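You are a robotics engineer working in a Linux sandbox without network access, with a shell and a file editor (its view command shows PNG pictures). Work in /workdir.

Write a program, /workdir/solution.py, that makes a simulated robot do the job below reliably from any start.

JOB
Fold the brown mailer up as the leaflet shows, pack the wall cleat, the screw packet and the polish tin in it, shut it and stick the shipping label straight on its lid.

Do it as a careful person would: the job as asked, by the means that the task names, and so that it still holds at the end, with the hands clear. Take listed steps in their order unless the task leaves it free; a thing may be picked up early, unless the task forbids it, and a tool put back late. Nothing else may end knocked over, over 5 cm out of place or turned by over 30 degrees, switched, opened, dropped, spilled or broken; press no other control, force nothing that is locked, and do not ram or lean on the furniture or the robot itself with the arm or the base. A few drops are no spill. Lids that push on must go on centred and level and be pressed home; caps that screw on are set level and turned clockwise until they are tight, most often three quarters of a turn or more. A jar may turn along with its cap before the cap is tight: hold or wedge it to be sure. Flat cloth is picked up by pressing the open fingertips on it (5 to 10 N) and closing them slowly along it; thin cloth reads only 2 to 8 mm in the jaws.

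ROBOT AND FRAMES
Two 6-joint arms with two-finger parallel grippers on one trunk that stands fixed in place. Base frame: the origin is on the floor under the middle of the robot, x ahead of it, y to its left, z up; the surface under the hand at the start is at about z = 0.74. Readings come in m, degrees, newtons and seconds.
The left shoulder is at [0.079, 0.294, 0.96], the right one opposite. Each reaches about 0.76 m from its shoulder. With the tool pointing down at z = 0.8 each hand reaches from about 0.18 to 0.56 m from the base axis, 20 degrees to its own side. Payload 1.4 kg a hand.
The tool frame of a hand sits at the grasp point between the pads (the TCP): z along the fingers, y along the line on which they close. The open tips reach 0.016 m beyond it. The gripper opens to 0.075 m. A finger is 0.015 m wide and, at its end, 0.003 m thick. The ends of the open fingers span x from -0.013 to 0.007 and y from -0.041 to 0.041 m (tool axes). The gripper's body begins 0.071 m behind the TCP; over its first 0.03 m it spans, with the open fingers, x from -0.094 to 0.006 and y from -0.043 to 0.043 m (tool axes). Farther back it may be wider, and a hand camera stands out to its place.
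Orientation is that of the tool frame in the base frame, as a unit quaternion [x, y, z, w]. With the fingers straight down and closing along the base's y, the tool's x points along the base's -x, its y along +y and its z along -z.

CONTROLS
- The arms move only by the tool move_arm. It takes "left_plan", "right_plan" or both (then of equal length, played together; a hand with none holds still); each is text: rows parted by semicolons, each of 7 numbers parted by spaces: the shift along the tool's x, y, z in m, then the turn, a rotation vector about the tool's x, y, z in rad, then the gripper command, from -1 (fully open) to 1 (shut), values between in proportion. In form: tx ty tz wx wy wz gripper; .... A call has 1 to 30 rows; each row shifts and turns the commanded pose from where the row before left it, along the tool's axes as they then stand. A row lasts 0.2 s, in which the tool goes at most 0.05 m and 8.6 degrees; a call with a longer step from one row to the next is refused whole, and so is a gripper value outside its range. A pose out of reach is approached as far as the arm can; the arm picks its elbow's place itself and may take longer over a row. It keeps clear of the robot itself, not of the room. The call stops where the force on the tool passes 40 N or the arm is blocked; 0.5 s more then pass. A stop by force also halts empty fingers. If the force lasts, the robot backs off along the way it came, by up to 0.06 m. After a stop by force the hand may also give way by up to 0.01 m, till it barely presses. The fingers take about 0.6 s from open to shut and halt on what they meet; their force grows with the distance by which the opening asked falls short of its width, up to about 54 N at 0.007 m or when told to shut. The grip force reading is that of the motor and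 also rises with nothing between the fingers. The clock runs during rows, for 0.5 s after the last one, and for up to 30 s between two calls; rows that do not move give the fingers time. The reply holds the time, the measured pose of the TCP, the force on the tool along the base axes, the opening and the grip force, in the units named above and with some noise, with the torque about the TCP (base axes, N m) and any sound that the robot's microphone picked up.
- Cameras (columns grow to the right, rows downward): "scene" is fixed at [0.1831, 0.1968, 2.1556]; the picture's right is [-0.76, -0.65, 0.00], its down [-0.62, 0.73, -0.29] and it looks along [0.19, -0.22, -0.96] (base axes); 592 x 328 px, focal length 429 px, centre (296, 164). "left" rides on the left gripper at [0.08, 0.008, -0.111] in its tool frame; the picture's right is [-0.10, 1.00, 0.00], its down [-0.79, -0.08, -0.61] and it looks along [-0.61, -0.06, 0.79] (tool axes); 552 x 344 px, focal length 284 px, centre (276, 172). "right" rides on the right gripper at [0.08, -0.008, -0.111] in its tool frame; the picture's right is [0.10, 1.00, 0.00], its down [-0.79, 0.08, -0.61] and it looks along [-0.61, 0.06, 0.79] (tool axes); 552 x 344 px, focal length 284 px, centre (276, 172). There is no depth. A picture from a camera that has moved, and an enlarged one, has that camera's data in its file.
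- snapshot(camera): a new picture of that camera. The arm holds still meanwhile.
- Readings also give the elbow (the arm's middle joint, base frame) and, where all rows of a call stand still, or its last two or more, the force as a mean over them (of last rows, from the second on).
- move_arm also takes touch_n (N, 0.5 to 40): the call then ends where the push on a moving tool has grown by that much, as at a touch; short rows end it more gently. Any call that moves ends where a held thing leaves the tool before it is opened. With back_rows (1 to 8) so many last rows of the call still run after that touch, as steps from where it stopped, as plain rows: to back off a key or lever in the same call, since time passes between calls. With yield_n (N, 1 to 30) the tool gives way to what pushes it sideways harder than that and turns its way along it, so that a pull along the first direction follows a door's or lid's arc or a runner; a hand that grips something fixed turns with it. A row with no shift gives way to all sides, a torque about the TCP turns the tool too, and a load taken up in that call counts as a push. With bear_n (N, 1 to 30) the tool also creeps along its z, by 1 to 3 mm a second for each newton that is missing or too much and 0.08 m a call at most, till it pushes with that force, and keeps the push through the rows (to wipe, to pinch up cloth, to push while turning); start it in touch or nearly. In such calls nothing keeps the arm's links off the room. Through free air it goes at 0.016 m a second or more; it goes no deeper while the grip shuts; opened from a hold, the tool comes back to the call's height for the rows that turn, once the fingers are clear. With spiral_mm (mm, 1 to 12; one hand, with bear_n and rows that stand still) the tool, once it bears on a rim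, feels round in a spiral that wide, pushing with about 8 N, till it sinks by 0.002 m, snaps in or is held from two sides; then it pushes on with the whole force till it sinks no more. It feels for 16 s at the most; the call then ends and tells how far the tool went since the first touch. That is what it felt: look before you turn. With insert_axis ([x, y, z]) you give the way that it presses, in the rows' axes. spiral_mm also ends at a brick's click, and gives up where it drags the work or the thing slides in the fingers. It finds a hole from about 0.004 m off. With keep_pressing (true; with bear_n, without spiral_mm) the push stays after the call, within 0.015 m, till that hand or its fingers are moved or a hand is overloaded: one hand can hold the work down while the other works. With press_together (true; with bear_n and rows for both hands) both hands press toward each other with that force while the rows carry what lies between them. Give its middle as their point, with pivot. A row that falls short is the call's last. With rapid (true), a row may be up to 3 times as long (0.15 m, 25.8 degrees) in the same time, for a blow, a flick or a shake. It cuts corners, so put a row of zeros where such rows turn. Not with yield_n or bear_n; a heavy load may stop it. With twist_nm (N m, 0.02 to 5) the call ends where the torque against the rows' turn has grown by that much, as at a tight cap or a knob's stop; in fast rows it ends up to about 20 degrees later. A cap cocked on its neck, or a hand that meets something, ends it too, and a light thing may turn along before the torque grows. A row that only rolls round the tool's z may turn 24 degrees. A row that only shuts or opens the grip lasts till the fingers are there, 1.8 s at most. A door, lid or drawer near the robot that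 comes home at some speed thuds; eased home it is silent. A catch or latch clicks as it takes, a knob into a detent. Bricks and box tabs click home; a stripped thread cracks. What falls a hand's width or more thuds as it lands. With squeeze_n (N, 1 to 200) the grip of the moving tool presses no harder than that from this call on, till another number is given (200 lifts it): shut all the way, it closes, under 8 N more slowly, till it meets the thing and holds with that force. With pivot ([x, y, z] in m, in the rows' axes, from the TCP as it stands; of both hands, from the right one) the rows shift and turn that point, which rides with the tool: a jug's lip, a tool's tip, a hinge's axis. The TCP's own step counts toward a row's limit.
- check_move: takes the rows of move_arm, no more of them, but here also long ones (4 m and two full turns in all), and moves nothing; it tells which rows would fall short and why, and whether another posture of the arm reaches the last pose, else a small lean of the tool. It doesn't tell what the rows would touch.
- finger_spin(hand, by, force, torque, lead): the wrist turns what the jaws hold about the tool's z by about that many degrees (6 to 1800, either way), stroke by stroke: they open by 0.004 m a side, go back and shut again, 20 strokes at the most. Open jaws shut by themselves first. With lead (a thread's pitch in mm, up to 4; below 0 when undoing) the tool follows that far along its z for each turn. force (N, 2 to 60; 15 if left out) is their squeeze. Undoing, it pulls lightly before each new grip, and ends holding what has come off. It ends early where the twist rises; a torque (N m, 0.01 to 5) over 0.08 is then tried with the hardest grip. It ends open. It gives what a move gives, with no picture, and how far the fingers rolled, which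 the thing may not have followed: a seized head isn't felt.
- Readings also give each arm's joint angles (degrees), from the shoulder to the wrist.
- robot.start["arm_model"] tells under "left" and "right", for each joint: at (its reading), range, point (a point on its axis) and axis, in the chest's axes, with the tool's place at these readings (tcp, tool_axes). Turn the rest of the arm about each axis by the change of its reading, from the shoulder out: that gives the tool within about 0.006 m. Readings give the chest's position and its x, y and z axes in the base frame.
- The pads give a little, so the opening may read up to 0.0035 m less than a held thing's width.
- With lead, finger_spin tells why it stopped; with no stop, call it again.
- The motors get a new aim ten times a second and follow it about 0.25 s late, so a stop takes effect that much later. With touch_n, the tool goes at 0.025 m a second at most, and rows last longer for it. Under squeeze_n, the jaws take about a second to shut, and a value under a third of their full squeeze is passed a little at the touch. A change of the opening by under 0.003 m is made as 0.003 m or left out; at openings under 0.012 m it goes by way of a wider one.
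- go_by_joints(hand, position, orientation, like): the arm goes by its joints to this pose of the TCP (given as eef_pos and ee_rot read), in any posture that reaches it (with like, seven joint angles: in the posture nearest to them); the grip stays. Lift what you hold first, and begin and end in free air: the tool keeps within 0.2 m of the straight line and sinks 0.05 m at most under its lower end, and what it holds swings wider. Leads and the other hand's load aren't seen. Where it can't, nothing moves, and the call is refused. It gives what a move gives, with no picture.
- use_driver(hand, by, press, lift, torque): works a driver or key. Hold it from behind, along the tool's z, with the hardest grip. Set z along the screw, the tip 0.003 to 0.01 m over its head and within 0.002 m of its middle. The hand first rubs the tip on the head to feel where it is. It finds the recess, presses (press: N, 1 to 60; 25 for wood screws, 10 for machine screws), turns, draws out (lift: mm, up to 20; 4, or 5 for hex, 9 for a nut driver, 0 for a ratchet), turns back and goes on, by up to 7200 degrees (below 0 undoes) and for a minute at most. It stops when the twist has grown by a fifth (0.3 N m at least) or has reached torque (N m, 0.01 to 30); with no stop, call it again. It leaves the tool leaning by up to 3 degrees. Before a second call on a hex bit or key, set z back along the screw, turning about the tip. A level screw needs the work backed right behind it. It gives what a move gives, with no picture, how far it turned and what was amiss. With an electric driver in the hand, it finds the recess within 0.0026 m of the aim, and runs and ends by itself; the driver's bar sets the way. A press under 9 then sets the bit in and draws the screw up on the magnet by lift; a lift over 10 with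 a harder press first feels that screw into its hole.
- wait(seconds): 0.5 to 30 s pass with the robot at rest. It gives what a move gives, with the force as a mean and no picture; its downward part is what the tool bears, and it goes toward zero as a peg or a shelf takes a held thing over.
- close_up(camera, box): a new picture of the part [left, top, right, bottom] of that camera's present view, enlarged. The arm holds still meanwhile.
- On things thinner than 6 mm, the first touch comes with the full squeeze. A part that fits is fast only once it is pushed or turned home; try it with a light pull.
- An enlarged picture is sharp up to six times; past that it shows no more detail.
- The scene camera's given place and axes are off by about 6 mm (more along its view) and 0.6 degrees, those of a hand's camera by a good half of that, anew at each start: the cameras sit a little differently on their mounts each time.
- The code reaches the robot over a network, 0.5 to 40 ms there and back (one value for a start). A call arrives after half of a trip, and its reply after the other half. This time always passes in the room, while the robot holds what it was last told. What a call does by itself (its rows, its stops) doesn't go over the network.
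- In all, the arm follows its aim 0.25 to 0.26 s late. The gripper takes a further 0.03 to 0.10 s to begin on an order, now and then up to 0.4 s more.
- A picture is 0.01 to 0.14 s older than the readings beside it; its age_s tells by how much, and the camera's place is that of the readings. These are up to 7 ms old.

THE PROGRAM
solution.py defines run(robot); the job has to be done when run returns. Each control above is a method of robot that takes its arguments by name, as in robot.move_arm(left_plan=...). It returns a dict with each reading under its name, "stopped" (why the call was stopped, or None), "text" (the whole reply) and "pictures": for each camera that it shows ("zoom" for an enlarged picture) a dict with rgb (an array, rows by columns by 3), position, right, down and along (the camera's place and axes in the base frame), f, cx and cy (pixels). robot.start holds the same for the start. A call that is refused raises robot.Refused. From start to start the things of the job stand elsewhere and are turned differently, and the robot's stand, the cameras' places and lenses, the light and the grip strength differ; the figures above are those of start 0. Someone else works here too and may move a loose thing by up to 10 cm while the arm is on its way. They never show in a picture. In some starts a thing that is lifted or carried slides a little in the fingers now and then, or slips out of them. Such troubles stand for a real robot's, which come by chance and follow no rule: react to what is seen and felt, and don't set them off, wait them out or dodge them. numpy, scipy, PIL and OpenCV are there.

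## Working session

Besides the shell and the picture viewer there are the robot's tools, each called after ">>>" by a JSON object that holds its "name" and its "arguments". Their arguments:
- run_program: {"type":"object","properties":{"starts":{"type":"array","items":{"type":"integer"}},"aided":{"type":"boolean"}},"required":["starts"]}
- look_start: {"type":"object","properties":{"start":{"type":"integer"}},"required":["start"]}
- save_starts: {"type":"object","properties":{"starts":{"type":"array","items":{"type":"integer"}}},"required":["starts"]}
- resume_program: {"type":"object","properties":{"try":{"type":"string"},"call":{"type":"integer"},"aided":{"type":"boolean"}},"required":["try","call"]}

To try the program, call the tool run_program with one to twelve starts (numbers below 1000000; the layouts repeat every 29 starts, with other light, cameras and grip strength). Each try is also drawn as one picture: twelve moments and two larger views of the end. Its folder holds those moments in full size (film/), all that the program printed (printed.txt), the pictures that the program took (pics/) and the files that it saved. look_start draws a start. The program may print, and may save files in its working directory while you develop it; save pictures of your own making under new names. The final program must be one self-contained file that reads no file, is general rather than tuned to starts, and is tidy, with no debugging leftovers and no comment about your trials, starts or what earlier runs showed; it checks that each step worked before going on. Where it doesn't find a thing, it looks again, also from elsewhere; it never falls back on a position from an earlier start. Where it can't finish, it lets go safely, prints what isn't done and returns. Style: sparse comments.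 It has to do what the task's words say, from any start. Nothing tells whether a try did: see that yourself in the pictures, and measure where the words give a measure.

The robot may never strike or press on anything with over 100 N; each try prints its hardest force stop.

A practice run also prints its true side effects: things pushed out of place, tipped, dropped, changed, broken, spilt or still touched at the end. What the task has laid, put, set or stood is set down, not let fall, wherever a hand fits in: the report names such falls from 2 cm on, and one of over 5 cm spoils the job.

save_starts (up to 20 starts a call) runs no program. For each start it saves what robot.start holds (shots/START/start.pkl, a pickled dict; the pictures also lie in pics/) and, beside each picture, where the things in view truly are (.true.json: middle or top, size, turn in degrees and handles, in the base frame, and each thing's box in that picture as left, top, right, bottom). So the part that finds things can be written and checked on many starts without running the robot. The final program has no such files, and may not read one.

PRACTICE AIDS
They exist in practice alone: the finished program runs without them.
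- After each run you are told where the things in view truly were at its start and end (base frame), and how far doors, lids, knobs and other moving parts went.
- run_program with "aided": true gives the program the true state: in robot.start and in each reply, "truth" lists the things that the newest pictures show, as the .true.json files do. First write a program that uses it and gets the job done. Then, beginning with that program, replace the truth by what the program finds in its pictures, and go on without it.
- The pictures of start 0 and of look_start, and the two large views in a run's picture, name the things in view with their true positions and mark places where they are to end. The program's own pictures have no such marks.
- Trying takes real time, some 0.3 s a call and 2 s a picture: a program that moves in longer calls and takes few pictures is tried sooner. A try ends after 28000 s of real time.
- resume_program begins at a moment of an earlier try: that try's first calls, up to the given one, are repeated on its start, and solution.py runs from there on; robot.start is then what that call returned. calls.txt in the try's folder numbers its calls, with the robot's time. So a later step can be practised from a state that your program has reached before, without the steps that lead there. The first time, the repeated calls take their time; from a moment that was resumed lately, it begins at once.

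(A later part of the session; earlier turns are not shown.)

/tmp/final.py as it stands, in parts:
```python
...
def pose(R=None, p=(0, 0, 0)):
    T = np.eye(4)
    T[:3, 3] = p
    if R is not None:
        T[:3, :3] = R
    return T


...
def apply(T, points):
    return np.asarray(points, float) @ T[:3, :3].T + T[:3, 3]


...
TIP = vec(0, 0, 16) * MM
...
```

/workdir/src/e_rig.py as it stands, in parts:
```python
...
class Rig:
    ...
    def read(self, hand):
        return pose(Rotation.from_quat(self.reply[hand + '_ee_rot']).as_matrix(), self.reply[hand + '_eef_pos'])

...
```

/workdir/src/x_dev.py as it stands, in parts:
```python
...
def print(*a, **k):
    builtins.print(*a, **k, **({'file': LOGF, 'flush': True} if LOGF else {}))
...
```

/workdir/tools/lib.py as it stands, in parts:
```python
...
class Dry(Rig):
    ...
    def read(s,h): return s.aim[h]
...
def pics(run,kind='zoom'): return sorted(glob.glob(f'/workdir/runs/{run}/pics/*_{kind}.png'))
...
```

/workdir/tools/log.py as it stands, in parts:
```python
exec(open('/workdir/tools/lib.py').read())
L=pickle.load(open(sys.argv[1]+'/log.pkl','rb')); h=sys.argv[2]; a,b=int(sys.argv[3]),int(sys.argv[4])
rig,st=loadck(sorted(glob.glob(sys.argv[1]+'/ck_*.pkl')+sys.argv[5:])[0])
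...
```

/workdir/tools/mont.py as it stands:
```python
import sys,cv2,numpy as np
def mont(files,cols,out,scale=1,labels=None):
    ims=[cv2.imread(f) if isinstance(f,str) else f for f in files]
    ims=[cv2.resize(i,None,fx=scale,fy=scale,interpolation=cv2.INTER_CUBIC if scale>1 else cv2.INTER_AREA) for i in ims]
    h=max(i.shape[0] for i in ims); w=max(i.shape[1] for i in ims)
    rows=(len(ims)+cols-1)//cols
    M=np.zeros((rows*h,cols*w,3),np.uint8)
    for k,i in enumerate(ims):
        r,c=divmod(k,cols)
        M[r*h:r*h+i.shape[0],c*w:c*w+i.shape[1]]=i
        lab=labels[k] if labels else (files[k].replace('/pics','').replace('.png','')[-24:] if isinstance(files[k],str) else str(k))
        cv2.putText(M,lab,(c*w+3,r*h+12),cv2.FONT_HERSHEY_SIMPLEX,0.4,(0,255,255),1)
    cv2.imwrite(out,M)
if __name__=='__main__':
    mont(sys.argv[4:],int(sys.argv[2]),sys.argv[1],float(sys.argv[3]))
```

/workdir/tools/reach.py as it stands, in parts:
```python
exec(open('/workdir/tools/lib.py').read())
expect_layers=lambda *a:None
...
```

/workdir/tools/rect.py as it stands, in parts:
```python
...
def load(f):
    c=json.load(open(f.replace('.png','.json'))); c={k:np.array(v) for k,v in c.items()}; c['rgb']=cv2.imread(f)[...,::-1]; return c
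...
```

```bash
cd /workdir && sed -n '/CK 3/,$p' runs/096_start384/log.txt | cut -c1-200 | head -150
```

```text
CK 3 148 t 228.2
[155]   lag [ 1.  -0.8  0. ] [ 0.6 -0.5  0. ]
[155]   lag [ 1.  -0.8  0. ] [ 0.6 -0.5  0. ]
[161] seen [381.1   0.3] -91.9 0.84 back=46 | (382 2 -92 0) Rbe=90
[164]   held l [37.2 36.6  1. ] [ 0.9  1.9 22.6] w0.0 
[167]   down r [  24.3 -116.2    5. ] [0.3 0.8 2.4] w60.2 
[168] beyond -3.5 -0.43 [-10.3  -3.7   0.5]
[169]   edge r [  23.2 -101.7   22.1] [-6.6 -1.1 -5.1] w60.5 
[170]   lifted r [ 20.6 -60.8  67.8] [-2.  -0.7 -0.5] w35.7 
[172]   out r [  30.2 -117.1   10.4] [0.7 0.7 2. ] w59.7 
[173]   swept r [ 34.3 -18.3  38.1] [-11.7  -2.4  18.5] w36.4 
[174]   set r [ 34.3 -18.   38.1] [-10.4  -1.7  17.9] w36.4 
[175]   free r [ 26.4 -55.7  97.1] [-0.1  0.6 -2.3] w33.8 
[177] seen [392.7  -4.6] -86.2 0.78 front=72 | (392 -3 -86 0) Lbe=90
[180]   held r [ 51.8 -60.6   1.7] [ 0.1 -1.7 17.4] w0.0 
[182]   behind l [ 152.8 -102.7   39.8] [-0.7  0.3  3. ] w19.9 
[183]   90 l [113.7 -54.2  42.3] [-3.4  3.4  1.3] w59.7 
[184]   150 l [ 76.4 -62.2  40.6] [-2.8  4.3  1.4] w20.1 
[185]   shut l [ 74.2 -64.8  39.1] [ 2.5 -1.   0.3] w7.7 
[186]   open l [ 75.  -58.4  39.8] [-5.   2.6  1.2] w21.8 
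[187]   free l [117.7 -51.3 102.4] [ 2.8 -2.1 -0.2] w50.0 
[191] seen [394.5  -6.2] -87.7 0.56 | (395 -5 -88 0) Lfe=90 Rbe=90
[194]   held l [ 53.1 -58.2   1.1] [-0.6  2.1 15.5] w0.0 
[196]   behind r [ 149.  -102.8   38.6] [-0.9 -0.5  2.3] w20.1 
[197]   90 r [112.5 -57.9  41.1] [-3.6 -3.2  0.8] w59.7 
[198]   150 r [ 74.7 -64.   38. ] [-3.2 -3.8  1.4] w19.9 
[199]   shut r [ 72.6 -65.9  37.2] [ 1.  -1.4 -0.1] w7.5 
[200]   open r [ 73.1 -60.7  37.6] [-4.7 -2.4  1. ] w22.8 
[201]   free r [117.1 -52.7 100.1] [ 4.1  2.1 -0.2] w50.3 
[205] seen [395.3  -5. ] -86.9 0.58 | (396 -4 -87 0) Lbe=90 Lfe=90 Rfe=90
CK 4 205 t 351.4
[212]   lag [-8.5  1.2  0. ] [-9.4 -0.8  0. ]
[213]   lag [-4.2 -0.1  0. ] [-3.7 -1.1  0. ]
[220] seen [382.6  -0.3] -91.0 0.79 back=46 | (384 1 -91 0) Lfe=90 Rbe=91 Rfe=90
[224]   swing57 r [99.6 45.4 53.6] [4.3 0.7 5.5] w2.0 
[225]   swing68 r [100.   35.7  50. ] [ 0.  -0.5 14.1] w2.0 
[226]   swing79 r [99.4 30.7 44.4] [-4.6 -0.5 14.1] w2.0 
[227]   swing90 r [98.5 28.4 37.9] [-2.2  0.6  8.4] w2.0 
[228] seen [376.3  -1.8] -87.2 0.66 back=90 | (377 0 -87 0) back=90 front=73 Lbe=90 Rbe=94 Rfe=90
[231]   tilted l [262.8  -8.9  11.2] [-0.5  0.6  1.3] w0.0 
[232]   under l [231.8 -11.1   9.2] [ 2.   4.6 -3.1] w0.0 
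[234]   90 l [110.1 -11.9  98.4] [-4.5  3.8  1.1] w71.7 
[235]   168 l [ 91.2 -12.   78.2] [-2.9  3.8  4.2] w71.7 
[236]   228 l [76.7 -6.4 46. ] [-5.6  1.8 24.2] w51.9 
  [237] STOPPED stopped in row 3 (left hand): the force on the tool passed its limit at 52 N (the readings are from after the stop); the commanded pose is now the measured one
Looking again, as stopped in row 3 (left hand): the force on the tool passed its limit at 52 N (the readings are from after the stop); the commanded pose is now the measured one
[246] level 0.16 tipped 0.49
[251] seen [350.3 -32.4] -85.0 0.58 back=39 | (352 -31 -85 0) Lfe=87 Linner=55 Louter=49 Ltop=24 Rbe=91 Rfe=84
[253] seen [350.5 -32.3] -85.0 0.61 back=39 | (352 -31 -85 0) Lfe=87 Linner=55 Louter=49 Ltop=24 Rbe=91 Rfe=84
[257]   swing51 r [101.6  50.   54.5] [ 1.7  0.9 10.1] w2.0 
[258]   swing64 r [101.8  37.9  51.5] [-3.2 -1.  19.4] w2.0 
[259]   swing77 r [100.8  36.8  46.2] [-3.6 -0.4  8.9] w2.0 
[260]   swing90 r [99.3 29.1 39.2] [-0.7 -0.4  6.3] w2.0 
[263] seen [350.8 -33.6] -83.6 0.36 back=89 | (352 -32 -83 0) back=90 front=65 Lbe=91 Rbe=92 Rfe=84
[267]   shut l [100.3  -9.8  28. ] [-2.5  3.4  0.7] w2.0 
Looking again, as the left wall has not rolled over
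[274] level 0.62 tipped 0.10
[275] seen [352.2 -33.2] -85.4 0.60 back=41 | (353 -32 -85 0) Lfe=90 Linner=71 Louter=32 Ltop=24 Rbe=90 Rfe=84
[277] seen [352.3 -33.2] -85.4 0.66 back=41 | (353 -32 -85 0) Lfe=90 Linner=71 Louter=32 Ltop=24 Rbe=90 Rfe=84
[281]   swing53 r [100.6  47.4  54.7] [3.1 0.8 8.1] w2.0 
[282]   swing65 r [100.8  35.7  51. ] [-3.2 -1.2 19. ] w2.0 
[283]   swing78 r [99.8 36.4 45.9] [-4.4  0.5 12. ] w2.0 
[284]   swing90 r [99.9 31.6 38.5] [-2.4 -0.9  7. ] w2.0 
[287] seen [357.3 -30.4] -85.8 0.43 back=90 | (358 -29 -86 0) back=91 front=72 Lbe=91 Lfe=90 Rbe=89 Rfe=84
[288]   swing88 r [99.  33.1 39.6] [-2.9 -1.5  1.7] w2.0 
[291] seen [357.5 -30. ] -85.6 0.44 back=90 | (359 -29 -86 0) back=90 front=72 Lbe=91 Lfe=90 Rbe=90 Rfe=84
[294]   tilted l [266.3  -8.7  10.3] [-0.1 -0.4  2.8] w0.0 
[295]   under l [230.3 -10.4  10.9] [ 0.1  0.4 -0.2] w0.0 
[297]   90 l [108.8  -9.   99. ] [-3.5  3.  -0.2] w72.1 
[298]   168 l [95.8 -9.5 77.4] [-1.5  3.6  2. ] w72.1 
[299]   228 l [100.2 -12.4  34.8] [-0.8  3.5  1.7] w52.2 
[300]   250 l [102.3  -8.9  25.4] [0.2 1.4 3.9] w22.3 
[302]   shut l [100.6  -6.8  26.5] [-0.3  0.3 -0.1] w1.9 
Looking again, as the left wall has not rolled over
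[309] level 0.22 tipped 0.66
[314] seen [340.1 -44.7] -84.0 0.64 back=38 | (341 -44 -84 0) Lfe=89 Linner=75 Louter=26 Ltop=24 Rbe=91 Rfe=87
[316] seen [340.  -44.8] -84.0 0.65 back=38 | (341 -44 -84 0) Lfe=89 Linner=75 Louter=26 Ltop=24 Rbe=91 Rfe=87
[320]   swing51 r [100.5  47.4  53.7] [3.7 1.3 7.4] w2.0 
[321]   swing64 r [100.6  35.2  50.5] [-3.  -0.3 19.2] w2.0 
[322]   swing77 r [100.   35.6  46. ] [-2.9 -0.6  8. ] w2.0 
[323]   swing90 r [99.5 28.8 38.5] [-1.1 -1.1  5.1] w2.0 
[326] seen [340.6 -42.8] -84.1 0.39 back=90 | (341 -42 -84 0) back=90 front=67 Lbe=91 Rbe=90 Rfe=87
[329]   tilted l [265.3  -8.6   7. ] [-1.2  1.2  2.5] w0.0 
[330]   under l [230.2  -9.    9.9] [-0.6  1.1  1.6] w0.0 
[332]   90 l [108.3  -8.4  97.2] [-2.   2.7  0.4] w72.1 
[333]   168 l [95.1 -9.1 76.2] [-1.7  3.1  1.2] w72.1 
[334]   228 l [ 98.1 -11.2  34.1] [-0.6  2.9  1.8] w52.0 
[335]   250 l [101.3  -7.4  24.8] [-0.7  0.3  3.6] w22.1 
[337]   shut l [99.2 -8.  27.1] [-1.4  3.   0.1] w1.9 
Looking again, as the left wall has not rolled over
[344] level 0.62 tipped 0.11
[345] seen [337.1 -44.8] -81.6 0.62 back=41 | (338 -44 -81 0) Lfe=90 Linner=77 Louter=24 Ltop=24 Rbe=92 Rfe=87
[347] seen [337.  -44.8] -81.6 0.61 back=41 | (338 -44 -81 0) Lfe=90 Linner=77 Louter=24 Ltop=24 Rbe=92 Rfe=87
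[351]   swing53 r [102.1  49.   54.9] [ 3.   0.8 10.1] w2.0 
[352]   swing65 r [102.1  37.5  51.9] [-1.6 -1.9 18.7] w2.0 
[353]   swing78 r [100.1  39.3  46.3] [-2.4 -0.4  9.2] w2.0 
[354]   swing90 r [99.9 33.2 38.9] [-3.4  0.1  8.5] w2.0 
[355] seen [346.4 -44.6] -79.5 0.58 back=92 | (342 -44 -80 0) back=91 front=66 Lbe=91 Rbe=92 Rfe=86
[356]   swing87 r [99.  37.8 41.6] [-0.7 -0.5  0.4] w2.0 
[359] seen [342.5 -44.6] -79.5 0.37 back=88 | (343 -43 -79 0) back=88 front=66 Lbe=91 Rbe=92 Rfe=86
Looking again, as a pose was out of reach
[370] level 0.20 tipped 0.54
[375] seen [331.8 -52.6] -80.2 0.63 back=39 | (333 -52 -80 0) front=64 Linner=76 Louter=26 Ltop=23 Rbe=92 Rfe=87
[377] seen [331.7 -52.7] -80.2 0.63 back=39 | (333 -52 -80 0) front=64 Linner=76 Louter=26 Ltop=23 Rbe=92 Rfe=87
[381]   swing51 r [101.5  49.8  54.7] [3.2 0.5 7.7] w2.0 
[382]   swing64 r [102.   37.8  51.6] [-3.3 -0.9 20.2] w2.0 
[383]   swing77 r [99.6 38.8 47. ] [-3.1 -0.5  9.3] w2.0 
[384]   swing90 r [98.6 33.4 39.5] [-3.3 -1.2  6.1] w2.0 
[385] seen [336.  -52.1] -78.5 0.64 back=91 | (335 -52 -78 0) back=91 front=64 Lbe=91 Rbe=92 Rfe=87
[386]   swing88 r [98.6 37.4 41.4] [0.2 1.1 0.5] w2.0 
[389] seen [345.9 -49.3] -77.3 0.37 back=125 | (337 -51 -78 0) back=89 front=64 Lbe=91 Rbe=92 Rfe=87
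[390]   swing84 r [98.6 40.3 43.3] [-1.3  0.4  2. ] w2.0 
[391] seen [336.2 -51.8] -78.2 0.48 back=85 | (337 -50 -78 0) back=85 front=64 Lbe=91 Rbe=92 Rfe=87
Looking again, as the back wall does not stand square
[395] level 0.20 tipped 0.62
[400] seen [330. -58.] -78.1 0.63 back=38 | (331 -57 -78 0) front=63 Linner=76 Louter=26 Ltop=23 Rbe=91 Rfe=88
[402] seen [330.1 -58. ] -78.1 0.64 back=38 | (331 -57 -78 0) front=63 Linner=76 Louter=26 Ltop=23 Rbe=91 Rfe=88
Traceback (most recent call last):
  File "solution.py", line 2638, in dev_run
    try: step(job)
         ~~~~^^^^^
  File "solution.py", line 2473, in fold_sides
    raise Trouble('the side walls do not get rolled in')
<run_path>.Trouble: the side walls do not get rolled in

(331 -57 -78 0) front=63 Linner=76 Louter=26 Ltop=23 Rbe=91 Rfe=88
```

```bash
cd /workdir && grep -H "Looking again\|STOPPED\|in box\|stuck\|tight" runs/096_*/log.txt | cut -c10-190 | sed 's/\/log.txt//' | grep -v "in box [a-z]* [a-z]* [01]\.[3-9]\|in box [a-z]* [a-z]* 1\."
```

```text
start378:[330] in box, by hand polish tin 1.02
start378:[424] tight travel right 14.1
start378:[487] stuck 1.00 [-2.7 -5.5 -0.2] [1.6 0.  2. ]
start379:  [327] STOPPED stopped in row 5 (left hand): the held thing left the tool; the commanded pose is now the measured one
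start379:Looking again, as stopped in row 5 (left hand): the held thing left the tool; the commanded pose is now the measured one
start379:[335] in box wall cleat 0.00
start379:[337] in box, by hand wall cleat 0.00
start379:[366] in box wall cleat 0.00
start379:[368] in box, by hand wall cleat 0.85
start379:[398] in box screw packet 0.10
start379:[400] in box, by hand screw packet 0.87
start379:[430] in box, by hand polish tin 1.01
start379:Looking again, as the left hand has not got the lid
start379:Looking again, as the left hand has not got the lid
start379:Looking again, as the left hand has not got the lid
start379:Looking again, as the left hand has not got the lid
start380:Looking again, as the wall cleat is not firmly in the fingers
start380:[382] in box, by hand polish tin 1.03
start380:[528] stuck 1.00 [ 1.9 -3.1 -1.2] [0.  0.  1.2]
start381:  [180] STOPPED stopped in row 3 (left hand): the force on the tool passed its limit at 44 N (the readings are from after the stop); the commanded pose is now the m
start381:Looking again, as stopped in row 3 (left hand): the force on the tool passed its limit at 44 N (the readings are from after the stop); the commanded pose is now the
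start381:  [281] STOPPED stopped in row 4 (left hand): the held thing left the tool; the commanded pose is now the measured one
start381:  [300] STOPPED stopped in row 4 (right hand): the held thing left the tool; the commanded pose is now the measured one
start381:[397] in box, by hand polish tin 1.06
start381:[527] stuck 1.00 [ 3.8  4.  -0.1] [ 1.8 -0.   0.6]
start384:  [237] STOPPED stopped in row 3 (left hand): the force on the tool passed its limit at 52 N (the readings are from after the stop); the commanded pose is now the m
start384:Looking again, as stopped in row 3 (left hand): the force on the tool passed its limit at 52 N (the readings are from after the stop); the commanded pose is now the
start384:Looking again, as the left wall has not rolled over
start384:Looking again, as the left wall has not rolled over
start384:Looking again, as the left wall has not rolled over
start384:Looking again, as a pose was out of reach
start384:Looking again, as the back wall does not stand square
start385:[74] tight travel left 19.9
start385:[386] in box wall cleat 0.17
start385:[388] in box, by hand wall cleat 0.85
start385:[419] in box screw packet 0.00
start385:[421] in box, by hand screw packet 0.93
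start385:[451] in box polish tin 0.00
start385:[453] in box, by hand polish tin 1.09
start385:[605] stuck 0.32 [-2.8 14.7 -0. ] [-0.  -0.   0.2]
start387:  [349] STOPPED stopped in row 7 (left hand): the held thing left the tool; the commanded pose is now the measured one
start387:Looking again, as stopped in row 7 (left hand): the held thing left the tool; the commanded pose is now the measured one
start387:[355] in box wall cleat 0.00
start387:[357] in box, by hand wall cleat 0.00
start387:[446] in box, by hand polish tin 1.01
start387:[585] stuck 1.00 [-1.5 -1.2  0.2] [ 0.1 -0.   1.4]
start390:  [135] STOPPED stopped in row 8 (right hand): the force on the tool passed its limit at 40 N (the readings are from after the stop); the commanded pose is now the 
start390:Looking again, as stopped in row 8 (right hand): the force on the tool passed its limit at 40 N (the readings are from after the stop); the commanded pose is now th
start390:  [157] STOPPED stopped in row 9 (right hand): the force on the tool passed its limit at 40 N (the readings are from after the stop); the commanded pose is now the 
start390:Looking again, as stopped in row 9 (right hand): the force on the tool passed its limit at 40 N (the readings are from after the stop); the commanded pose is now th
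start390:  [414] STOPPED stopped in row 4 (right hand): the held thing left the tool; the commanded pose is now the measured one
start390:[514] in box, by hand polish tin 0.97
start390:[645] stuck 1.00 [ 1.1  3.1 -0. ] [ 1.9 -0.   2.1]
start392:[68] tight travel left 14.5
start392:[441] in box, by hand polish tin 0.95
start392:[593] stuck 1.00 [0.3 1.4 0.6] [ 0.1 -0.   1.2]
start394:[78] tight travel left 14.0
start394:[101] tight travel left 18.2
start394:[105] tight travel left 18.8
start394:  [286] STOPPED stopped in row 5 (right hand): the force on the tool passed its limit at 40 N (the readings are from after the stop); the commanded pose is now the 
start394:[333] tight travel left 12.2
start394:[414] in box polish tin 0.20
start394:[416] in box, by hand polish tin 1.05
start394:[566] stuck 1.00 [ 1.4  0.9 -0. ] [ 0.1 -0.   1.8]
start397:[64] tight travel left 18.7
start397:[411] in box, by hand polish tin 1.03
start397:[555] stuck 1.00 [ 3.3 -5.4  0.1] [ 2.1 -0.  -0. ]
start399:[79] tight travel left 7.9
start399:  [302] STOPPED stopped in row 4 (left hand): the held thing left the tool; the commanded pose is now the measured one
start399:  [327] STOPPED stopped in row 4 (right hand): the held thing left the tool; the commanded pose is now the measured one
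start399:[425] in box, by hand polish tin 1.08
start399:[578] stuck 1.00 [ 0.5 -0.7  0. ] [0.  0.  0.7]
```

```bash
cd /workdir && for d in runs/095_* runs/096_*; do echo -n "${d: -3}: "; sed -n '/CK 3/,/CK 4/p' $d/log.txt | grep -E "swept|front=|held l" | awk '!/held/ || !h++' | cut -d'|' -f1 | sed 's/^\[[0-9]*\] *//; s/ w[0-9.]* *$//' | tr '\n' ' ' | tr -s ' ' | cut -c1-330; echo; done
```

```text
348: held l [39.5 34.5 -0.7] [ 2.3 1.4 25.3] swept r [ 32.3 -11.8 38.7] [-10.1 -0.2 13.1] seen [388.1 -6.6] -87.9 0.61 front=85 

350: 
353: held l [40.5 35.7 0.6] [ 1.7 1.1 22.3] swept r [ 34.6 -12.1 35.4] [-1.1 -0.4 2.3] seen [390.3 -3.3] -88.4 0.57 front=-2 seen [395.8 -4.3] -91.5 0.95 front=27 back=41 swept r [ 33.5 -15.1 38.7] [-10.8 -0.9 14.3] seen [395.8 -4.2] -91.4 0.84 front=86 

354: held l [39.6 38.5 1.9] [ 0.7 1.5 21.9] swept r [ 33.7 -12. 38.6] [-8.1 -2.9 11.2] seen [381.1 -16.1] -86.7 0.56 front=71 

356: held l [38.1 36.5 1.8] [ 0.2 1.9 24.4] swept r [ 37. -13.3 35.7] [-10.4 -3.2 11.4] seen [380.7 -3.4] -87.8 0.55 front=81 

357: held l [40.3 33.4 0.8] [-0.4 2.3 26. ] swept r [ 31.2 -12.7 35.9] [-12.3 -1.3 18.1] seen [380.9 0.1] -88.1 0.84 front=86 

359: held l [38.7 34. -0.9] [ 2.1 1.8 24.6] swept r [ 33.3 -13.2 37.2] [-10.2 -0.8 14.4] seen [384. -4.] -88.4 0.61 front=85 

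368: seen [378.7 -7. ] -89.5 0.70 front=29 back=44 held l [38.1 37.9 -0.6] [ 0.4 1.5 24.1] swept r [ 32.2 -14.7 36.5] [-12.9 -0.3 19.4] seen [378.7 -7.1] -89.4 0.71 front=74 

372: seen [378.7 0.7] -90.2 0.71 front=27 back=44 held l [39.8 34.8 0.4] [-0.2 2.2 25.6] swept r [ 31.2 -13.5 40. ] [-11.4 -1.4 17.5] seen [378.6 0.5] -90.2 0.66 front=74 

373: seen [383.1 -5.7] -89.8 0.88 front=27 back=44 held l [37.2 39.5 0.2] [-1. 1.6 22. ] swept r [ 30.8 -12.1 38.7] [-10.9 0. 14.7] seen [383.3 -5.7] -89.6 0.81 front=85 

374: held l [40.1 34.9 1.6] [ 1.1 2.3 24.8] swept r [30.5 -8.9 39.7] [-9.2 -0.6 13.3] seen [386.6 -0.4] -87.4 0.70 front=85 

376: held l [40.5 35.2 1.9] [ 0.9 1.6 24.7] swept r [ 35.9 -13.2 36.5] [-10.8 -1.8 14.4] seen [389. 18.8] -88.7 0.67 front=84 

378: held l [40.9 37. 2. ] [ 1.4 2. 23.4] swept r [ 35.7 -16.3 36. ] [-10.8 -3.5 16.7] seen [380. -0.3] -87.4 0.77 front=82 

379: held l [40. 35.4 0.2] [ 1.6 1. 24.3] swept r [ 35.7 -14.4 36.1] [-9.5 -2. 13.1] seen [385.5 -1.6] -88.7 0.38 front=82 

380: held l [40.3 32.6 -1.3] [ 0.8 2.2 25.1] swept r [ 34.3 -12.1 37.6] [-10.2 -1.4 13.3] seen [378.2 -15.9] -88.5 0.53 front=80 

381: seen [379.8 5.4] -89.1 0.63 front=27 back=45 held l [40.4 34.9 0.7] [ 2.3 1.5 23.6] swept r [ 34.4 -15.6 38.1] [-11.6 -1.8 15. ] seen [379.8 5.7] -89.1 0.70 front=75 

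384: held l [37.2 36.6 1. ] [ 0.9 1.9 22.6] swept r [ 34.3 -18.3 38.1] [-11.7 -2.4 18.5] seen [392.7 -4.6] -86.2 0.78 front=72 

385: held l [39.1 31.5 1.9] [ 1.1 0.8 22.9] swept r [ 34.8 -13.1 37.5] [-9.3 -1.6 12.7] seen [388.7 -1.2] -87.4 0.57 front=82 

387: seen [387.9 -2. ] -90.9 0.86 front=28 back=42 held l [40. 37.9 0.8] [-0.1 1.3 22.2] swept r [ 32. -15.5 38.1] [-13.2 0.1 17.7] seen [387.7 -2.2] -90.8 0.82 front=88 

390: held l [39. 36.1 0.3] [ 2.2 0.8 22.4] swept r [ 37.3 -11.2 35. ] [-2.2 -2.6 2. ] seen [391. -20.7] -87.5 0.52 front=-1 seen [391.8 -22.1] -90.8 0.86 front=28 back=41 swept r [ 33.5 -13.9 38.3] [-11.3 0.5 15.8] seen [391.9 -22.2] -90.6 0.79 front=83 

392: held l [37.9 36.5 0.2] [ 1. 1.5 23.6] swept r [ 34.8 -15.1 36.8] [-8.5 -0.5 10.8] seen [388.2 -20.4] -87.7 0.69 front=82 

394: held l [40. 33.4 0.1] [ 0.8 2.4 24.4] swept r [ 37.9 -16.4 33.8] [-12. 0.3 16.5] seen [ 376. -113.1] -87.4 0.61 front=83 seen [ 377.5 -115.4] -89.6 0.40 seen [ 379.7 -113.6] -88.1 0.44 

397: seen [391.4 -3. ] -90.9 0.88 front=27 back=44 held l [42.4 36. -1.4] [ 2.2 1.9 24.4] swept r [ 31.9 -12.9 37.9] [-9.7 -1. 17.2] seen [391.5 -3. ] -90.8 0.80 front=85 

399: held l [35.8 40. -1.3] [-0.2 1.7 22.7] swept r [ 34.3 -13.5 36.3] [-9.5 -2.4 13.9] seen [387.6 -5.5] -88.1 0.68 front=84 
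```

```bash
cd /workdir && for d in runs/095_* runs/096_*; do echo -n "${d: -3}: "; sed -n '/CK 4/,/CK 7/p' $d/log.txt | grep -E "seen.*lid=|CK [56]" | sed -E 's/.*\] +-?[0-9.]+ ([0-9.]+) lid=(-?[0-9]+) \|(.* lid=(-?[0-9]+))?.*/\2(\4)/; s/CK ([0-9]).*/|/' | tr '\n' ' '; echo; done
```

```text
348: 1() | 1() 1() 1() | 1() 1() 3() -9() 
350: 
353: 1() | 1() 1() 1() | 1() 2() 2() -14() 
354: 1() | 0() 0() 0() 0() 0() 0() | 0() 1() 1() -15() 
356: 0() | 0() 0() 0() 0() 0() 1() 1() 1() 1() -1() -1() 54() 
357: 0() | 0() 0() 0() | -1() -0() 1() -18() 
359: 0() | 0() 1() 1() | 1() 2() 2() -11() 
368: 0() | -0() -0() -0() | 0() 0() 1() -14() 
372: 0() | 0() 0() 0() | 0() 1() 1() -13() 
373: 0() | 1() 1() 1() | 1() 1() 1() -14() 
374: 1() | 1() 1() 1() | 1() 1() 1() -15() 
376: 1() | -0() 0() 0() | 0() 1() 1() -14() 
378: 0() | -0() 0() 0() | -0() 1() 1() -12() 
379: 0() | 0() 0() 0() 0() | 1() 10() 9() 9() 10() 10() 
380: -0() | 0() 0() 0() | 0() -0() 1() -11() 
381: 0() | 0() 0() 0() | 1() 1() 1() -13() 
384: 
385: 0() | 1() 1() 1() | 1() 0() 1() -15() 
387: 1() | 1() -0() -0() -0() | -0() -0() 1() -16() 
390: 0() | 0() 0() 1() | 0() 1() 1() -13() 
392: 0() | 0() 0() 0() | 0() 1() 1() -13() 
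394: -0() | 0() 0() 0() | 0() 1() 1() 1() -12() 
397: 1() | 0() 1() 1() | 1() 1() 2() -13() 
399: 1() | 1() 1() 1() | 1() 1() 1() -13() 
```

```bash
cd /workdir && sed -n '/CK 3/,/CK 4/p' runs/096_start381/log.txt | cut -c1-170; for d in runs/095_* runs/096_*; do echo -n "${d: -3}: "; grep -E "seen.*back=(8|9)" $d/log.txt | head -1 | cut -d'|' -f2 | grep -o "front=[0-9]*" | tr '\n' ' '; grep -E "228 l" $d/log.txt | head -1 | cut -c1-80; done
```

```text
CK 3 208 t 311.2
[211]   held r [ 67.7 -88.9   3.9] [-3.1 -3.1 19.9] w0.0 
[215]   tilt58 l [102.2 -26.  146.6] [ 5.1 -2.8 -2.5] w2.1 
[217]   tilt30 l [101.2  27.  110.1] [-4.1  3.2 -1.3] w2.1 
[219]   tilt0 l [99.1 62.4 52. ] [-3.4  1.4  4.3] w2.1 
[223] seen [379.8   5.4] -89.1 0.63 front=27 back=45 | (379 6 -89 0) 
[226]   held l [40.4 34.9  0.7] [ 2.3  1.5 23.6] w0.0 
[228]   out r [  31.2 -115.6   11.2] [-0.4 -0.7  1.6] w59.8 
[229]   swept r [ 34.4 -15.6  38.1] [-11.6  -1.8  15. ] w34.3 
[230]   set r [ 34.1 -14.3  37. ] [-8.9 -0.3 12.1] w34.3 
[231]   free r [ 28.7 -54.   98.1] [ 1.3 -0.2 -2.3] w34.3 
[233] seen [379.8   5.7] -89.1 0.70 front=75 | (379 6 -89 0) Lbe=90 Lfe=-12 Rfe=-12
[236]   held r [ 53.8 -60.7   1.9] [ 1.8 -0.3 18.5] w0.0 
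[238]   behind l [151.9 -99.5  39.9] [-0.8 -1.3  1.9] w19.9 
[239]   90 l [113.8 -52.9  41.9] [-3.1  3.6  2. ] w59.8 
[240]   150 l [ 76.4 -61.2  38.3] [-3.2  4.9  1.2] w19.9 
[241]   shut l [ 75.1 -63.9  37.3] [ 2.6 -0.7 -0.1] w7.3 
[242]   open l [ 74.1 -57.   39. ] [-4.5  2.6  0.4] w21.7 
[243]   free l [118.6 -50.6 100.7] [ 4.3 -2.8 -0.8] w49.7 
[247] seen [381.4   2.9] -91.8 0.67 | (380 3 -92 0) Lfe=89 Rfe=-12
[251]   held l [ 52.3 -57.7   0.9] [ 2.4 -0.3 18.1] w0.0 
[253]   behind r [ 153.4 -102.3   40.2] [-0.6  0.   1.7] w19.9 
[254]   90 r [116.1 -54.3  42.4] [-1.7 -2.9  3.1] w59.8 
[255]   150 r [ 76.5 -60.   40.3] [-1.4 -2.6  2.2] w19.9 
[256]   shut r [ 75.4 -62.8  40. ] [ 2.2 -1.   0. ] w6.6 
[257]   open r [ 75.3 -55.6  39.6] [-4.6 -3.9  0.2] w21.7 
[258]   free r [119.1 -51.  100.7] [ 2.5  2.3 -1. ] w49.7 
[262] seen [383.7   4.6] -90.3 0.72 | (383 5 -90 0) Lfe=89 Rfe=90
CK 4 262 t 443.1
348: front=85 [253]   228 l [90.7 -8.9 35.2] [-2.6  1.3  3. ] w52.2 
350: 353: front=84 [430]   228 l [ 90.5 -12.7  36.8] [-2.8  1.6  2.8] w52.0 
354: front=83 [257]   228 l [92.7 -8.7 38.7] [-1.7  2.5  3.4] w52.0 
356: front=84 [282]   228 l [ 88.5 -10.   38.4] [-2.3  1.3  3.3] w52.2 
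357: front=85 [223]   228 l [ 91.4 -10.6  35.1] [-2.2  2.   3.4] w52.1 
359: front=86 [281]   228 l [88.3 -9.6 34.8] [-1.8  1.4  2.9] w52.4 
368: front=86 [390]   228 l [ 89.8 -11.3  37.1] [-1.6  1.   2.4] w52.2 
372: front=86 [244]   228 l [ 90.  -11.2  35.8] [-2.5  1.2  3.9] w52.2 
373: front=87 [265]   228 l [89.6 -9.4 38.8] [-1.8  1.6  3.7] w52.2 
374: front=85 [282]   228 l [ 88.8 -10.6  37.4] [-2.4  1.9  3. ] w52.1 
376: front=85 [236]   228 l [ 90.9 -10.8  37.6] [-2.5  2.   3.6] w52.3 
378: front=82 [206]   228 l [ 92.  -10.4  38.2] [-1.8  2.   3.1] w52.0 
379: front=84 [269]   228 l [ 90.5 -10.8  35.5] [-1.5  0.1  3.8] w52.3 
380: front=85 [249]   228 l [ 90.2 -12.7  33.6] [-1.8  2.7  3.4] w52.1 
381: front=85 [280]   228 l [92.5 -9.3 36.1] [-2.4  1.3  3.8] w52.2 
384: front=73 [236]   228 l [76.7 -6.4 46. ] [-5.6  1.8 24.2] w51.9 
385: front=83 [322]   228 l [ 89.9 -12.1  38.8] [-2.8  0.7  1.7] w52.3 
387: front=86 [289]   228 l [90.6 -8.5 38. ] [-0.7  1.   3.1] w52.1 
390: front=84 [394]   228 l [ 92.3 -11.9  38.5] [-2.8  1.4  2.7] w52.2 
392: front=83 [324]   228 l [ 92.5 -11.8  36. ] [-1.2  1.3  3.3] w52.1 
394: front=84 [283]   228 l [ 91.2 -10.8  33.9] [-2.1  2.5  3.1] w52.2 
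397: front=86 [291]   228 l [92.3 -9.2 33.8] [-1.9  1.3  3.2] w52.0 
399: front=84 [301]   228 l [89.9 -9.  36.2] [-1.5  2.3  3.5] w52.2 
```

```bash
cd /workdir && cat src/c_mailer.py | sed -n 1,134p; ls runs/096_start384/pics | sed -n 1,200p | grep -v json | tr '\n' ' '
```

```text
# ---------------------------------------------------------------- the mailer's shape

CARD = 3 * MM


def both_sides(half):
    return half + [(-x, y) for x, y in half[::-1]]


def blank_panels():
    """name: (parent, hinge point, hinge axis, outline). x runs to the right, y to the lid; mm."""
    panels = {
        'floor': (None, (0, 0), (1, 0), both_sides([(103.3, -65.6), (103.3, 65.6)])),
        'front': ('floor', (0, -65.6), (-1, 0), both_sides([(100.4, -134.3), (100.4, -65.6)])),
        'back': ('floor', (0, 65.6), (1, 0), both_sides([(100.4, 65.6), (100.4, 134.5)])),
        'lid': ('back', (0, 134.5), (1, 0), both_sides([(92.4, 134.5), (92.4, 262.4)])),
        'tuck': ('lid', (0, 262.4), (1, 0), both_sides(
            [(87.5, 262.4), (87.5, 303), (85.8, 311.5), (81, 318.8), (74, 323.7), (65.5, 325.4)])),
    }
    ear = [(100.4, 69), (157.5, 69), (161.5, 73), (161.5, 117), (137, 130.4), (100.4, 132.7)]
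    sided = {
        'outer': ('floor', 103.3, [(103.3, -66.8), (172.4, -66.8), (172.4, 66.8), (103.3, 66.8)]),
        'top': ('outer', 172.4, [(172.4, -62.6), (179.1, -62.4), (179.1, 62.4), (172.4, 62.6)]),
        'inner': ('top', 179.1, [(179.1, -62.4), (246.4, -60), (246.4, -48), (249.4, -46), (249.4, -24),
                                 (246.4, -22), (246.4, 22), (249.4, 24), (249.4, 46), (246.4, 48),
                                 (246.4, 60), (179.1, 62.4)]),
        'back ear': ('back', 100.4, ear),
        'front ear': ('front', 100.4, [(x, -y) for x, y in ear[::-1]]),
        'wing': ('lid', 92.4, [(92.4, 138), (103, 139.8), (112, 143.5), (121, 149.8), (130, 158.5), (138, 168.5),
                               (145, 179.5), (152, 191.5), (152, 234.8), (92.4, 255.5)]),
    }
    for name, (parent, x, outline) in sided.items():
        for hand in HANDS:
            s = -SIDE[hand]
            panels[f'{hand} {name}'] = (f'{hand} {parent}' if parent in sided else parent, (s * x, 0), (0, -s),
                                        [(s * u, v) for u, v in outline][::s])
    return {name: (parent, vec(*point, 1.5) * MM, vec(*axis, 0), np.array(outline, float) * MM)
            for name, (parent, point, axis, outline) in panels.items()}


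PANELS = blank_panels()
NAMES = list(PANELS)
FORMED = {'front': 88, 'back': 89} | {f'{hand} {part}': angle for hand in HANDS for part, angle in (
    ('front ear', 90), ('back ear', 90), ('outer', 90), ('top', 80), ('inner', 100))}


def side_wall(hand, rolled=True):
    return {f'{hand} {part}': FORMED[f'{hand} {part}'] * rolled for part in ('outer', 'top', 'inner')}


def inside(outline, points):
    """Which of the 2-D points lie within a polygon."""
    a, b = outline, np.roll(outline, -1, 0)
    x, y = points[..., 0, None], points[..., 1, None]
    spans = (a[:, 1] > y) != (b[:, 1] > y)
    cross = a[:, 0] + (y - a[:, 1]) * (b[:, 0] - a[:, 0]) / (b[:, 1] - a[:, 1] + 1e-12)
    return (spans & (x < cross)).sum(-1) % 2 == 1


def distance_to(outline, points):
    """How far 2-D points lie outside a polygon."""
    a, d = outline, np.roll(outline, -1, 0) - outline
    t = np.clip(((points[:, None] - a) * d).sum(-1) / (d * d).sum(-1), 0, 1)
    return np.linalg.norm(points[:, None] - a - t[..., None] * d, axis=-1).min(1) * ~inside(outline, points)


def rim_samples(step=4 * MM):
    """Points on the cut edges: panel index, place and outward normal in the flat blank."""
    index, places, normals = [], [], []
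    for k, name in enumerate(NAMES):
        outline = PANELS[name][3]
        for a, b in zip(outline, np.roll(outline, -1, 0)):
            if norm(b - a) < 5 * MM:
                continue
            count, along = max(1, int(norm(b - a) / step)), unit(b - a)
            for t in (np.arange(count) + 0.5) / count:
                index.append(k)
                places.append(np.r_[a + t * (b - a), CARD / 2])
                normals.append((along[1], -along[0], 0))
    return np.array(index), np.array(places), np.array(normals)


RIM_PANEL, RIM, RIM_OUT = rim_samples()


class Mailer:
    """Where the mailer's floor lies and how far each panel is folded (degrees)."""

    def __init__(self, place, angles=None):
        self.place = place
        self.angles = dict.fromkeys(NAMES, 0.0) | (angles or {})

    def folded(self, angles):
        return Mailer(self.place, self.angles | angles)

    def frames(self):
        frames = {}
        for name, (parent, point, axis, _) in PANELS.items():
            frames[name] = frames[parent] @ about(point, axis, self.angles[name]) if parent else self.place
        return frames

    def corners(self):
        return {name: apply(frame, flat(PANELS[name][3], CARD / 2)) for name, frame in self.frames().items()}

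    def at(self, x, y, z=0.0, panel='floor'):
        frame = self.place if panel == 'floor' else self.frames()[panel]
        return apply(frame, vec(x, y, z) * MM)

    def way(self, x, y, z=0.0):
        return self.place[:3, :3] @ vec(x, y, z)

    def clearance(self, centres, radii):
        """The least room between spheres and the panels that stand up."""
        least = np.inf
        for name, frame in self.frames().items():
            if frame[2, 2] < 0.95:
                p = apply(inv(frame), centres)
                least = min(least, (np.hypot(distance_to(PANELS[name][3], p[:, :2]), p[:, 2] - CARD / 2) - radii).min())
        return least - CARD / 2

    def hidden(self, eye, points, frames, but=None):
        """Which points have card between them and the eye."""
        covered = np.zeros(len(points), bool)
        for k, name in enumerate(NAMES):
            back = inv(frames[name])
            e, p = apply(back, eye), apply(back, points)
            t = (CARD / 2 - e[2]) / (p[:, 2] - e[2] + 1e-12)
            before = (t > 0) & ((1 - t) * np.linalg.norm(p - e, axis=1) > 2 * MM)
            if but is not None:
                before &= but != k
            covered[before] |= inside(PANELS[name][3], (e + t[:, None] * (p - e))[before, :2])
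        return covered

000_left.png 000_right.png 000_scene.png 002_scene.png 004_scene.png 005_zoom.png 007_left.png 010_left.png 012_left.png 015_left.png 017_left.png 019_left.png 022_left.png 024_left.png 028_right.png 030_right.png 033_right.png 035_right.png 038_right.png 040_right.png 042_right.png 045_right.png 047_zoom.png 049_scene.png 052_right.png 056_left.png 057_scene.png 058_zoom.png 060_left.png 080_left.png 081_scene.png 082_zoom.png 103_left.png 104_scene.png 105_zoom.png 106_scene.png 107_zoom.png 127_zoom.png 148_zoom.png 175_zoom.png 190_zoom.png 208_zoom.png 224_zoom.png 240_zoom.png 256_zoom.png 264_zoom.png 284_zoom.png 289_zoom.png 290_zoom.png 291_zoom.png 300_zoom.png 301_scene.png 302_zoom.png 313_zoom.png 314_zoom.png 315_zoom.png 316_zoom.png 325_zoom.png 326_scene.png 327_zoom.png 329_zoom.png 330_scene.png 331_zoom.png 350_zoom.png 355_zoom.png 356_zoom.png 357_zoom.png 366_zoom.png 367_scene.png 368_zoom.png 387_zoom.png 388_zoom.png 389_zoom.png 390_zoom.png 398_zoom.png 400_zoom.png 401_scene.png 402_zoom.png 413_zoom.png 418_zoom.png 419_zoom.png 420_zoom.png 429_zoom.png 431_zoom.png 432_scene.png 433_zoom.png 435_zoom.png 439_zoom.png 444_zoom.png 445_zoom.png 446_zoom.png 447_scene.png 448_left.png 449_right.png 
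```

```bash
cd /workdir && cat > /tmp/c1.py <<'EOF'
exec(open('/workdir/tools/lib.py').read())
P=lambda r,h:apply(pose(Rotation.from_quat(r[h+'_ee_rot']).as_matrix(),r[h+'_eef_pos']),TIP)*1000
for d in sorted(glob.glob('/workdir/runs/09[56]_*')):
    if not os.path.exists(d+'/ck_4.pkl'): continue
    L={n:r for n,a,r,o in pickle.load(open(d+'/log.pkl','rb'))}; t=open(d+'/log.txt').read(); t=t[t.index('CK 3'):t.index('CK 4')]
    i=t.rindex('swept'); pre=t[:i]; 
    n=lambda tag,s=pre:int(re.findall(r'\[(\d+)\] +'+tag,s)[-1])
    h=n('held l'); o=n('out r'); s=int(re.findall(r'\[(\d+)\] +$',pre)[-1])
    tr=lambda l:np.array([float(v) for v in re.search(r'\| \((-?\d+) (-?\d+) (-?\d+)',l).groups()])
    before=[l for l in (open(d+'/log.txt').read().split('[%d]   held l'%h)[0]).split('\n') if 'seen' in l][-1]; after=[l for l in t[i:].split('\n') if 'seen' in l][0]
    print(d[-3:],'holder at out',(P(L[o],'left')-P(L[h],'left'))[:2],'swept',(P(L[s],'left')-P(L[h],'left'))[:2],'Fl',L[s]['left_contact_force'],'blank',tr(after)-tr(before))
EOF
python3 /tmp/c1.py
```

```text
348 holder at out [ 4.2 -1.4] swept [ 4.5 -1.7] Fl [1.5, 1.3, 25.1] blank [ 7. -3.  3.]
353 holder at out [0. 0.] swept [0.2 0. ] Fl [0.3, 2.2, 23.7] blank [0. 0. 0.]
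354 holder at out [ 4.  -1.3] swept [ 4.3 -1.2] Fl [1.2, 2.3, 22.4] blank [ 8. -4.  5.]
356 holder at out [ 2.8 -0.8] swept [ 3.1 -0.9] Fl [2.1, 1.3, 23.3] blank [ 7. -3.  4.]
357 holder at out [ 1.9 -0.3] swept [ 2.3 -0.4] Fl [1.3, 1.5, 24.8] blank [ 5. -3.  3.]
359 holder at out [ 2.9 -1.3] swept [ 3.3 -1.4] Fl [1.4, 2.1, 24.8] blank [ 5. -2.  2.]
368 holder at out [-0.  -0.1] swept [0.9 0. ] Fl [1.8, 2.9, 24.4] blank [1. 0. 0.]
372 holder at out [-0.6  0.3] swept [-0.3  0.2] Fl [0.4, 3.3, 25.8] blank [ 0. -1.  1.]
373 holder at out [-0.  -0.1] swept [ 0.3 -0.2] Fl [1.2, 2.1, 23.2] blank [0. 0. 0.]
374 holder at out [ 2.1 -0.8] swept [ 2.4 -0.9] Fl [1.6, 2.5, 25.1] blank [ 6. -3.  4.]
376 holder at out [ 2.3 -0.9] swept [ 2.7 -1. ] Fl [1.2, 2.2, 24.9] blank [ 6. -3.  3.]
378 holder at out [ 3.2 -1.1] swept [ 3.8 -1.2] Fl [2.0, 2.0, 22.9] blank [ 7. -4.  4.]
379 holder at out [ 1.8 -0.9] swept [ 2.3 -1.1] Fl [0.4, 1.6, 25.3] blank [ 5. -4.  3.]
380 holder at out [ 2.1 -1.3] swept [ 2.5 -1.5] Fl [0.6, 1.8, 25.2] blank [ 5. -3.  3.]
381 holder at out [ 0.3 -0.2] swept [ 1.1 -0.5] Fl [1.5, 1.2, 24.2] blank [0. 0. 0.]
384 holder at out [ 3.  -0.8] swept [ 5.7 -1.9] Fl [2.3, 2.3, 23.2] blank [10. -5.  6.]
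385 holder at out [ 3.  -0.9] swept [ 3.5 -1.1] Fl [0.4, 0.7, 22.1] blank [ 6. -3.  4.]
387 holder at out [-0.1 -0.1] swept [ 0.3 -0.2] Fl [-0.1, 1.5, 23.5] blank [0. 0. 0.]
390 holder at out [-0.  -0.1] swept [ 0.3 -0.2] Fl [1.0, 1.2, 22.1] blank [0. 0. 0.]
392 holder at out [ 3.7 -1.3] swept [ 4.  -1.4] Fl [1.8, 1.7, 23.0] blank [ 7. -4.  4.]
394 holder at out [ 2.3 -1.3] swept [ 3.2 -1.6] Fl [2.0, 2.7, 24.5] blank [ 5. -3.  2.]
397 holder at out [ 0.1 -0.2] swept [ 0.7 -0.4] Fl [1.2, 1.8, 24.5] blank [1. 0. 0.]
399 holder at out [ 3.8 -1.4] swept [ 4.3 -1.4] Fl [0.6, 2.8, 23.3] blank [ 8. -3.  4.]
```

```bash
cd /workdir && grep -B4 -A4 "STOPPED.*limit" runs/096_start390/log.txt | cut -c1-200; echo; grep -B8 -A8 "STOPPED.*limit" runs/096_start381/log.txt | cut -c1-200; echo;  grep -B5 -A5 "STOPPED.*limit" runs/096_start394/log.txt | cut -c1-200
```

```text
[125]   sh tin 0.89 [444.5 302.9] 118 | [444. 302. 748.] -163.0
[126] seen [372.2 -90.7] -102.4 0.84 | (372 -91 -102 0) 
[126] steer -210 0 210 0 6 6 [352. -15.] -90.0
[134] shove 6 [-1.4  0.7 -2.9] [ 1.8 -1.4  8.6] 15 [-2.4 -1.1 -0.9] [-0.3  1.   5.8] 15
  [135] STOPPED stopped in row 8 (right hand): the force on the tool passed its limit at 40 N (the readings are from after the stop); the commanded pose is now the measured one
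Looking again, as stopped in row 8 (right hand): the force on the tool passed its limit at 40 N (the readings are from after the stop); the commanded pose is now the measured one
[146]    cleat 0.92 [338.4 304.4] 91 | [338. 304. 748.] -89.0
[146]   packet 0.90 [523.9 299.6] 89 | [532. 294. 748.] -91.0
[146]   sh tin 0.89 [438.3 307.6] 96 | [444. 302. 748.] -163.0
[147] seen [371.4 -83.2] -101.6 0.83 | (371 -83 -102 0) 
[147] steer -210 0 210 0 6 6 [352. -15.] -90.0
[156] shove 6 [-1.9  1.4 -2.7] [-3.1  1.4  5.5] 15 [-1.2 -0.1 -1.1] [-0.3 -0.6  9.3] 15
  [157] STOPPED stopped in row 9 (right hand): the force on the tool passed its limit at 40 N (the readings are from after the stop); the commanded pose is now the measured one
Looking again, as stopped in row 9 (right hand): the force on the tool passed its limit at 40 N (the readings are from after the stop); the commanded pose is now the measured one
[168]    cleat 0.91 [333.6 310.9] 91 | [338. 304. 748.] -89.0
[168]   packet 0.90 [523.9 300. ] 88 | [532. 294. 748.] -91.0
[168]   sh tin 0.89 [438.5 307.8] 97 | [444. 302. 748.] -163.0

[165]   swing12 r [103.2  53.8  44.7] [4.3 1.8 2. ] w2.1 
[166]   swing24 r [103.2  44.8  44.5] [ 3.5  0.2 11.4] w2.1 
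[167]   swing36 r [103.2  35.6  42.5] [-1.9 -0.8 21.4] w2.1 
[168]   swing48 r [105.6  26.6  35.9] [-9.5 -3.1 33.3] w2.1 
[172]   lag [-2.2 -1.  -0. ] [-4.1 -0.3 -0. ]
[173]   lag [-1.8 -0.5 -0. ] [-3.7 -0.8 -0. ]
[178]   swing59 l [97.9 46.5 52. ] [ 3.6 -0.2 14.6] w2.1 
[179]   swing71 l [98.9 35.2 48.6] [-5.7  1.9 29.1] w2.1 
  [180] STOPPED stopped in row 3 (left hand): the force on the tool passed its limit at 44 N (the readings are from after the stop); the commanded pose is now the measured one
Looking again, as stopped in row 3 (left hand): the force on the tool passed its limit at 44 N (the readings are from after the stop); the commanded pose is now the measured one
[186] seen [350.4   6.9] -88.6 0.72 back=32 | (350 7 -88 0) Lbe=87
[190]   swing39 r [99.3 49.1 40.9] [4.3 1.4 7.8] w2.1 
[191]   swing48 r [99.5 44.  38. ] [2.  0.8 7.5] w2.1 
[195]   lag [ 1.5  1.  -0. ] [ 1.2  1.5 -0. ]
[195]   lag [ 1.5  1.  -0. ] [ 1.2  1.5 -0. ]
[199]   swing59 l [100.1  40.3  47.4] [ 1.4 -0.6  8.4] w2.1 
[200]   swing71 l [100.7  31.8  42.9] [-2.2  0.3 16.5] w2.1 

[279]   under l [233.4 -14.    5.9] [-3.   2.5  2.1] w0.0 
[281]   90 l [109.3 -11.3  96.3] [-3.8  4.7  2.2] w71.8 
[282]   168 l [ 90.3 -11.3  76.2] [-1.8  4.3  2.9] w71.8 
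[283]   228 l [ 91.2 -10.8  33.9] [-2.1  2.5  3.1] w52.2 
[284]   250 l [92.8 -8.4 27.1] [-2.1 -1.9 13.2] w23.7 
  [286] STOPPED stopped in row 5 (right hand): the force on the tool passed its limit at 40 N (the readings are from after the stop); the commanded pose is now the measured one
[288]   shut l [98.  -7.6 28.5] [ 1.  -3.4  5.9] w8.5 
[290]   drag l [98.5 -7.7 26.4] [-3.4 -0.2 14.3] w9.2 
  [291] HEARD heard: click, click
[291]   drag l [98.6 -7.3 23.5] [-5.4  1.6 19.5] w9.2 
[296]   lag [-0.8  5.   0. ]
```

```bash
cd /workdir && python3 - <<'EOF'
exec(open('/workdir/tools/lib.py').read())
a=pics('096_start385')[-1]; b=pics('096_start379'); 
s=sorted(glob.glob('/workdir/runs/096_start385/pics/*scene.png'))[-1]
ims=[cv2.imread(f) for f in (a,s,b[-1],b[-6])]
cv2.imwrite('/tmp/v1.png',np.vstack([np.hstack([cv2.resize(i,(592,328)) for i in ims[:2]]),np.hstack([cv2.resize(i,(592,328)) for i in ims[2:]])]))
EOF
```

```text
(no output)
```

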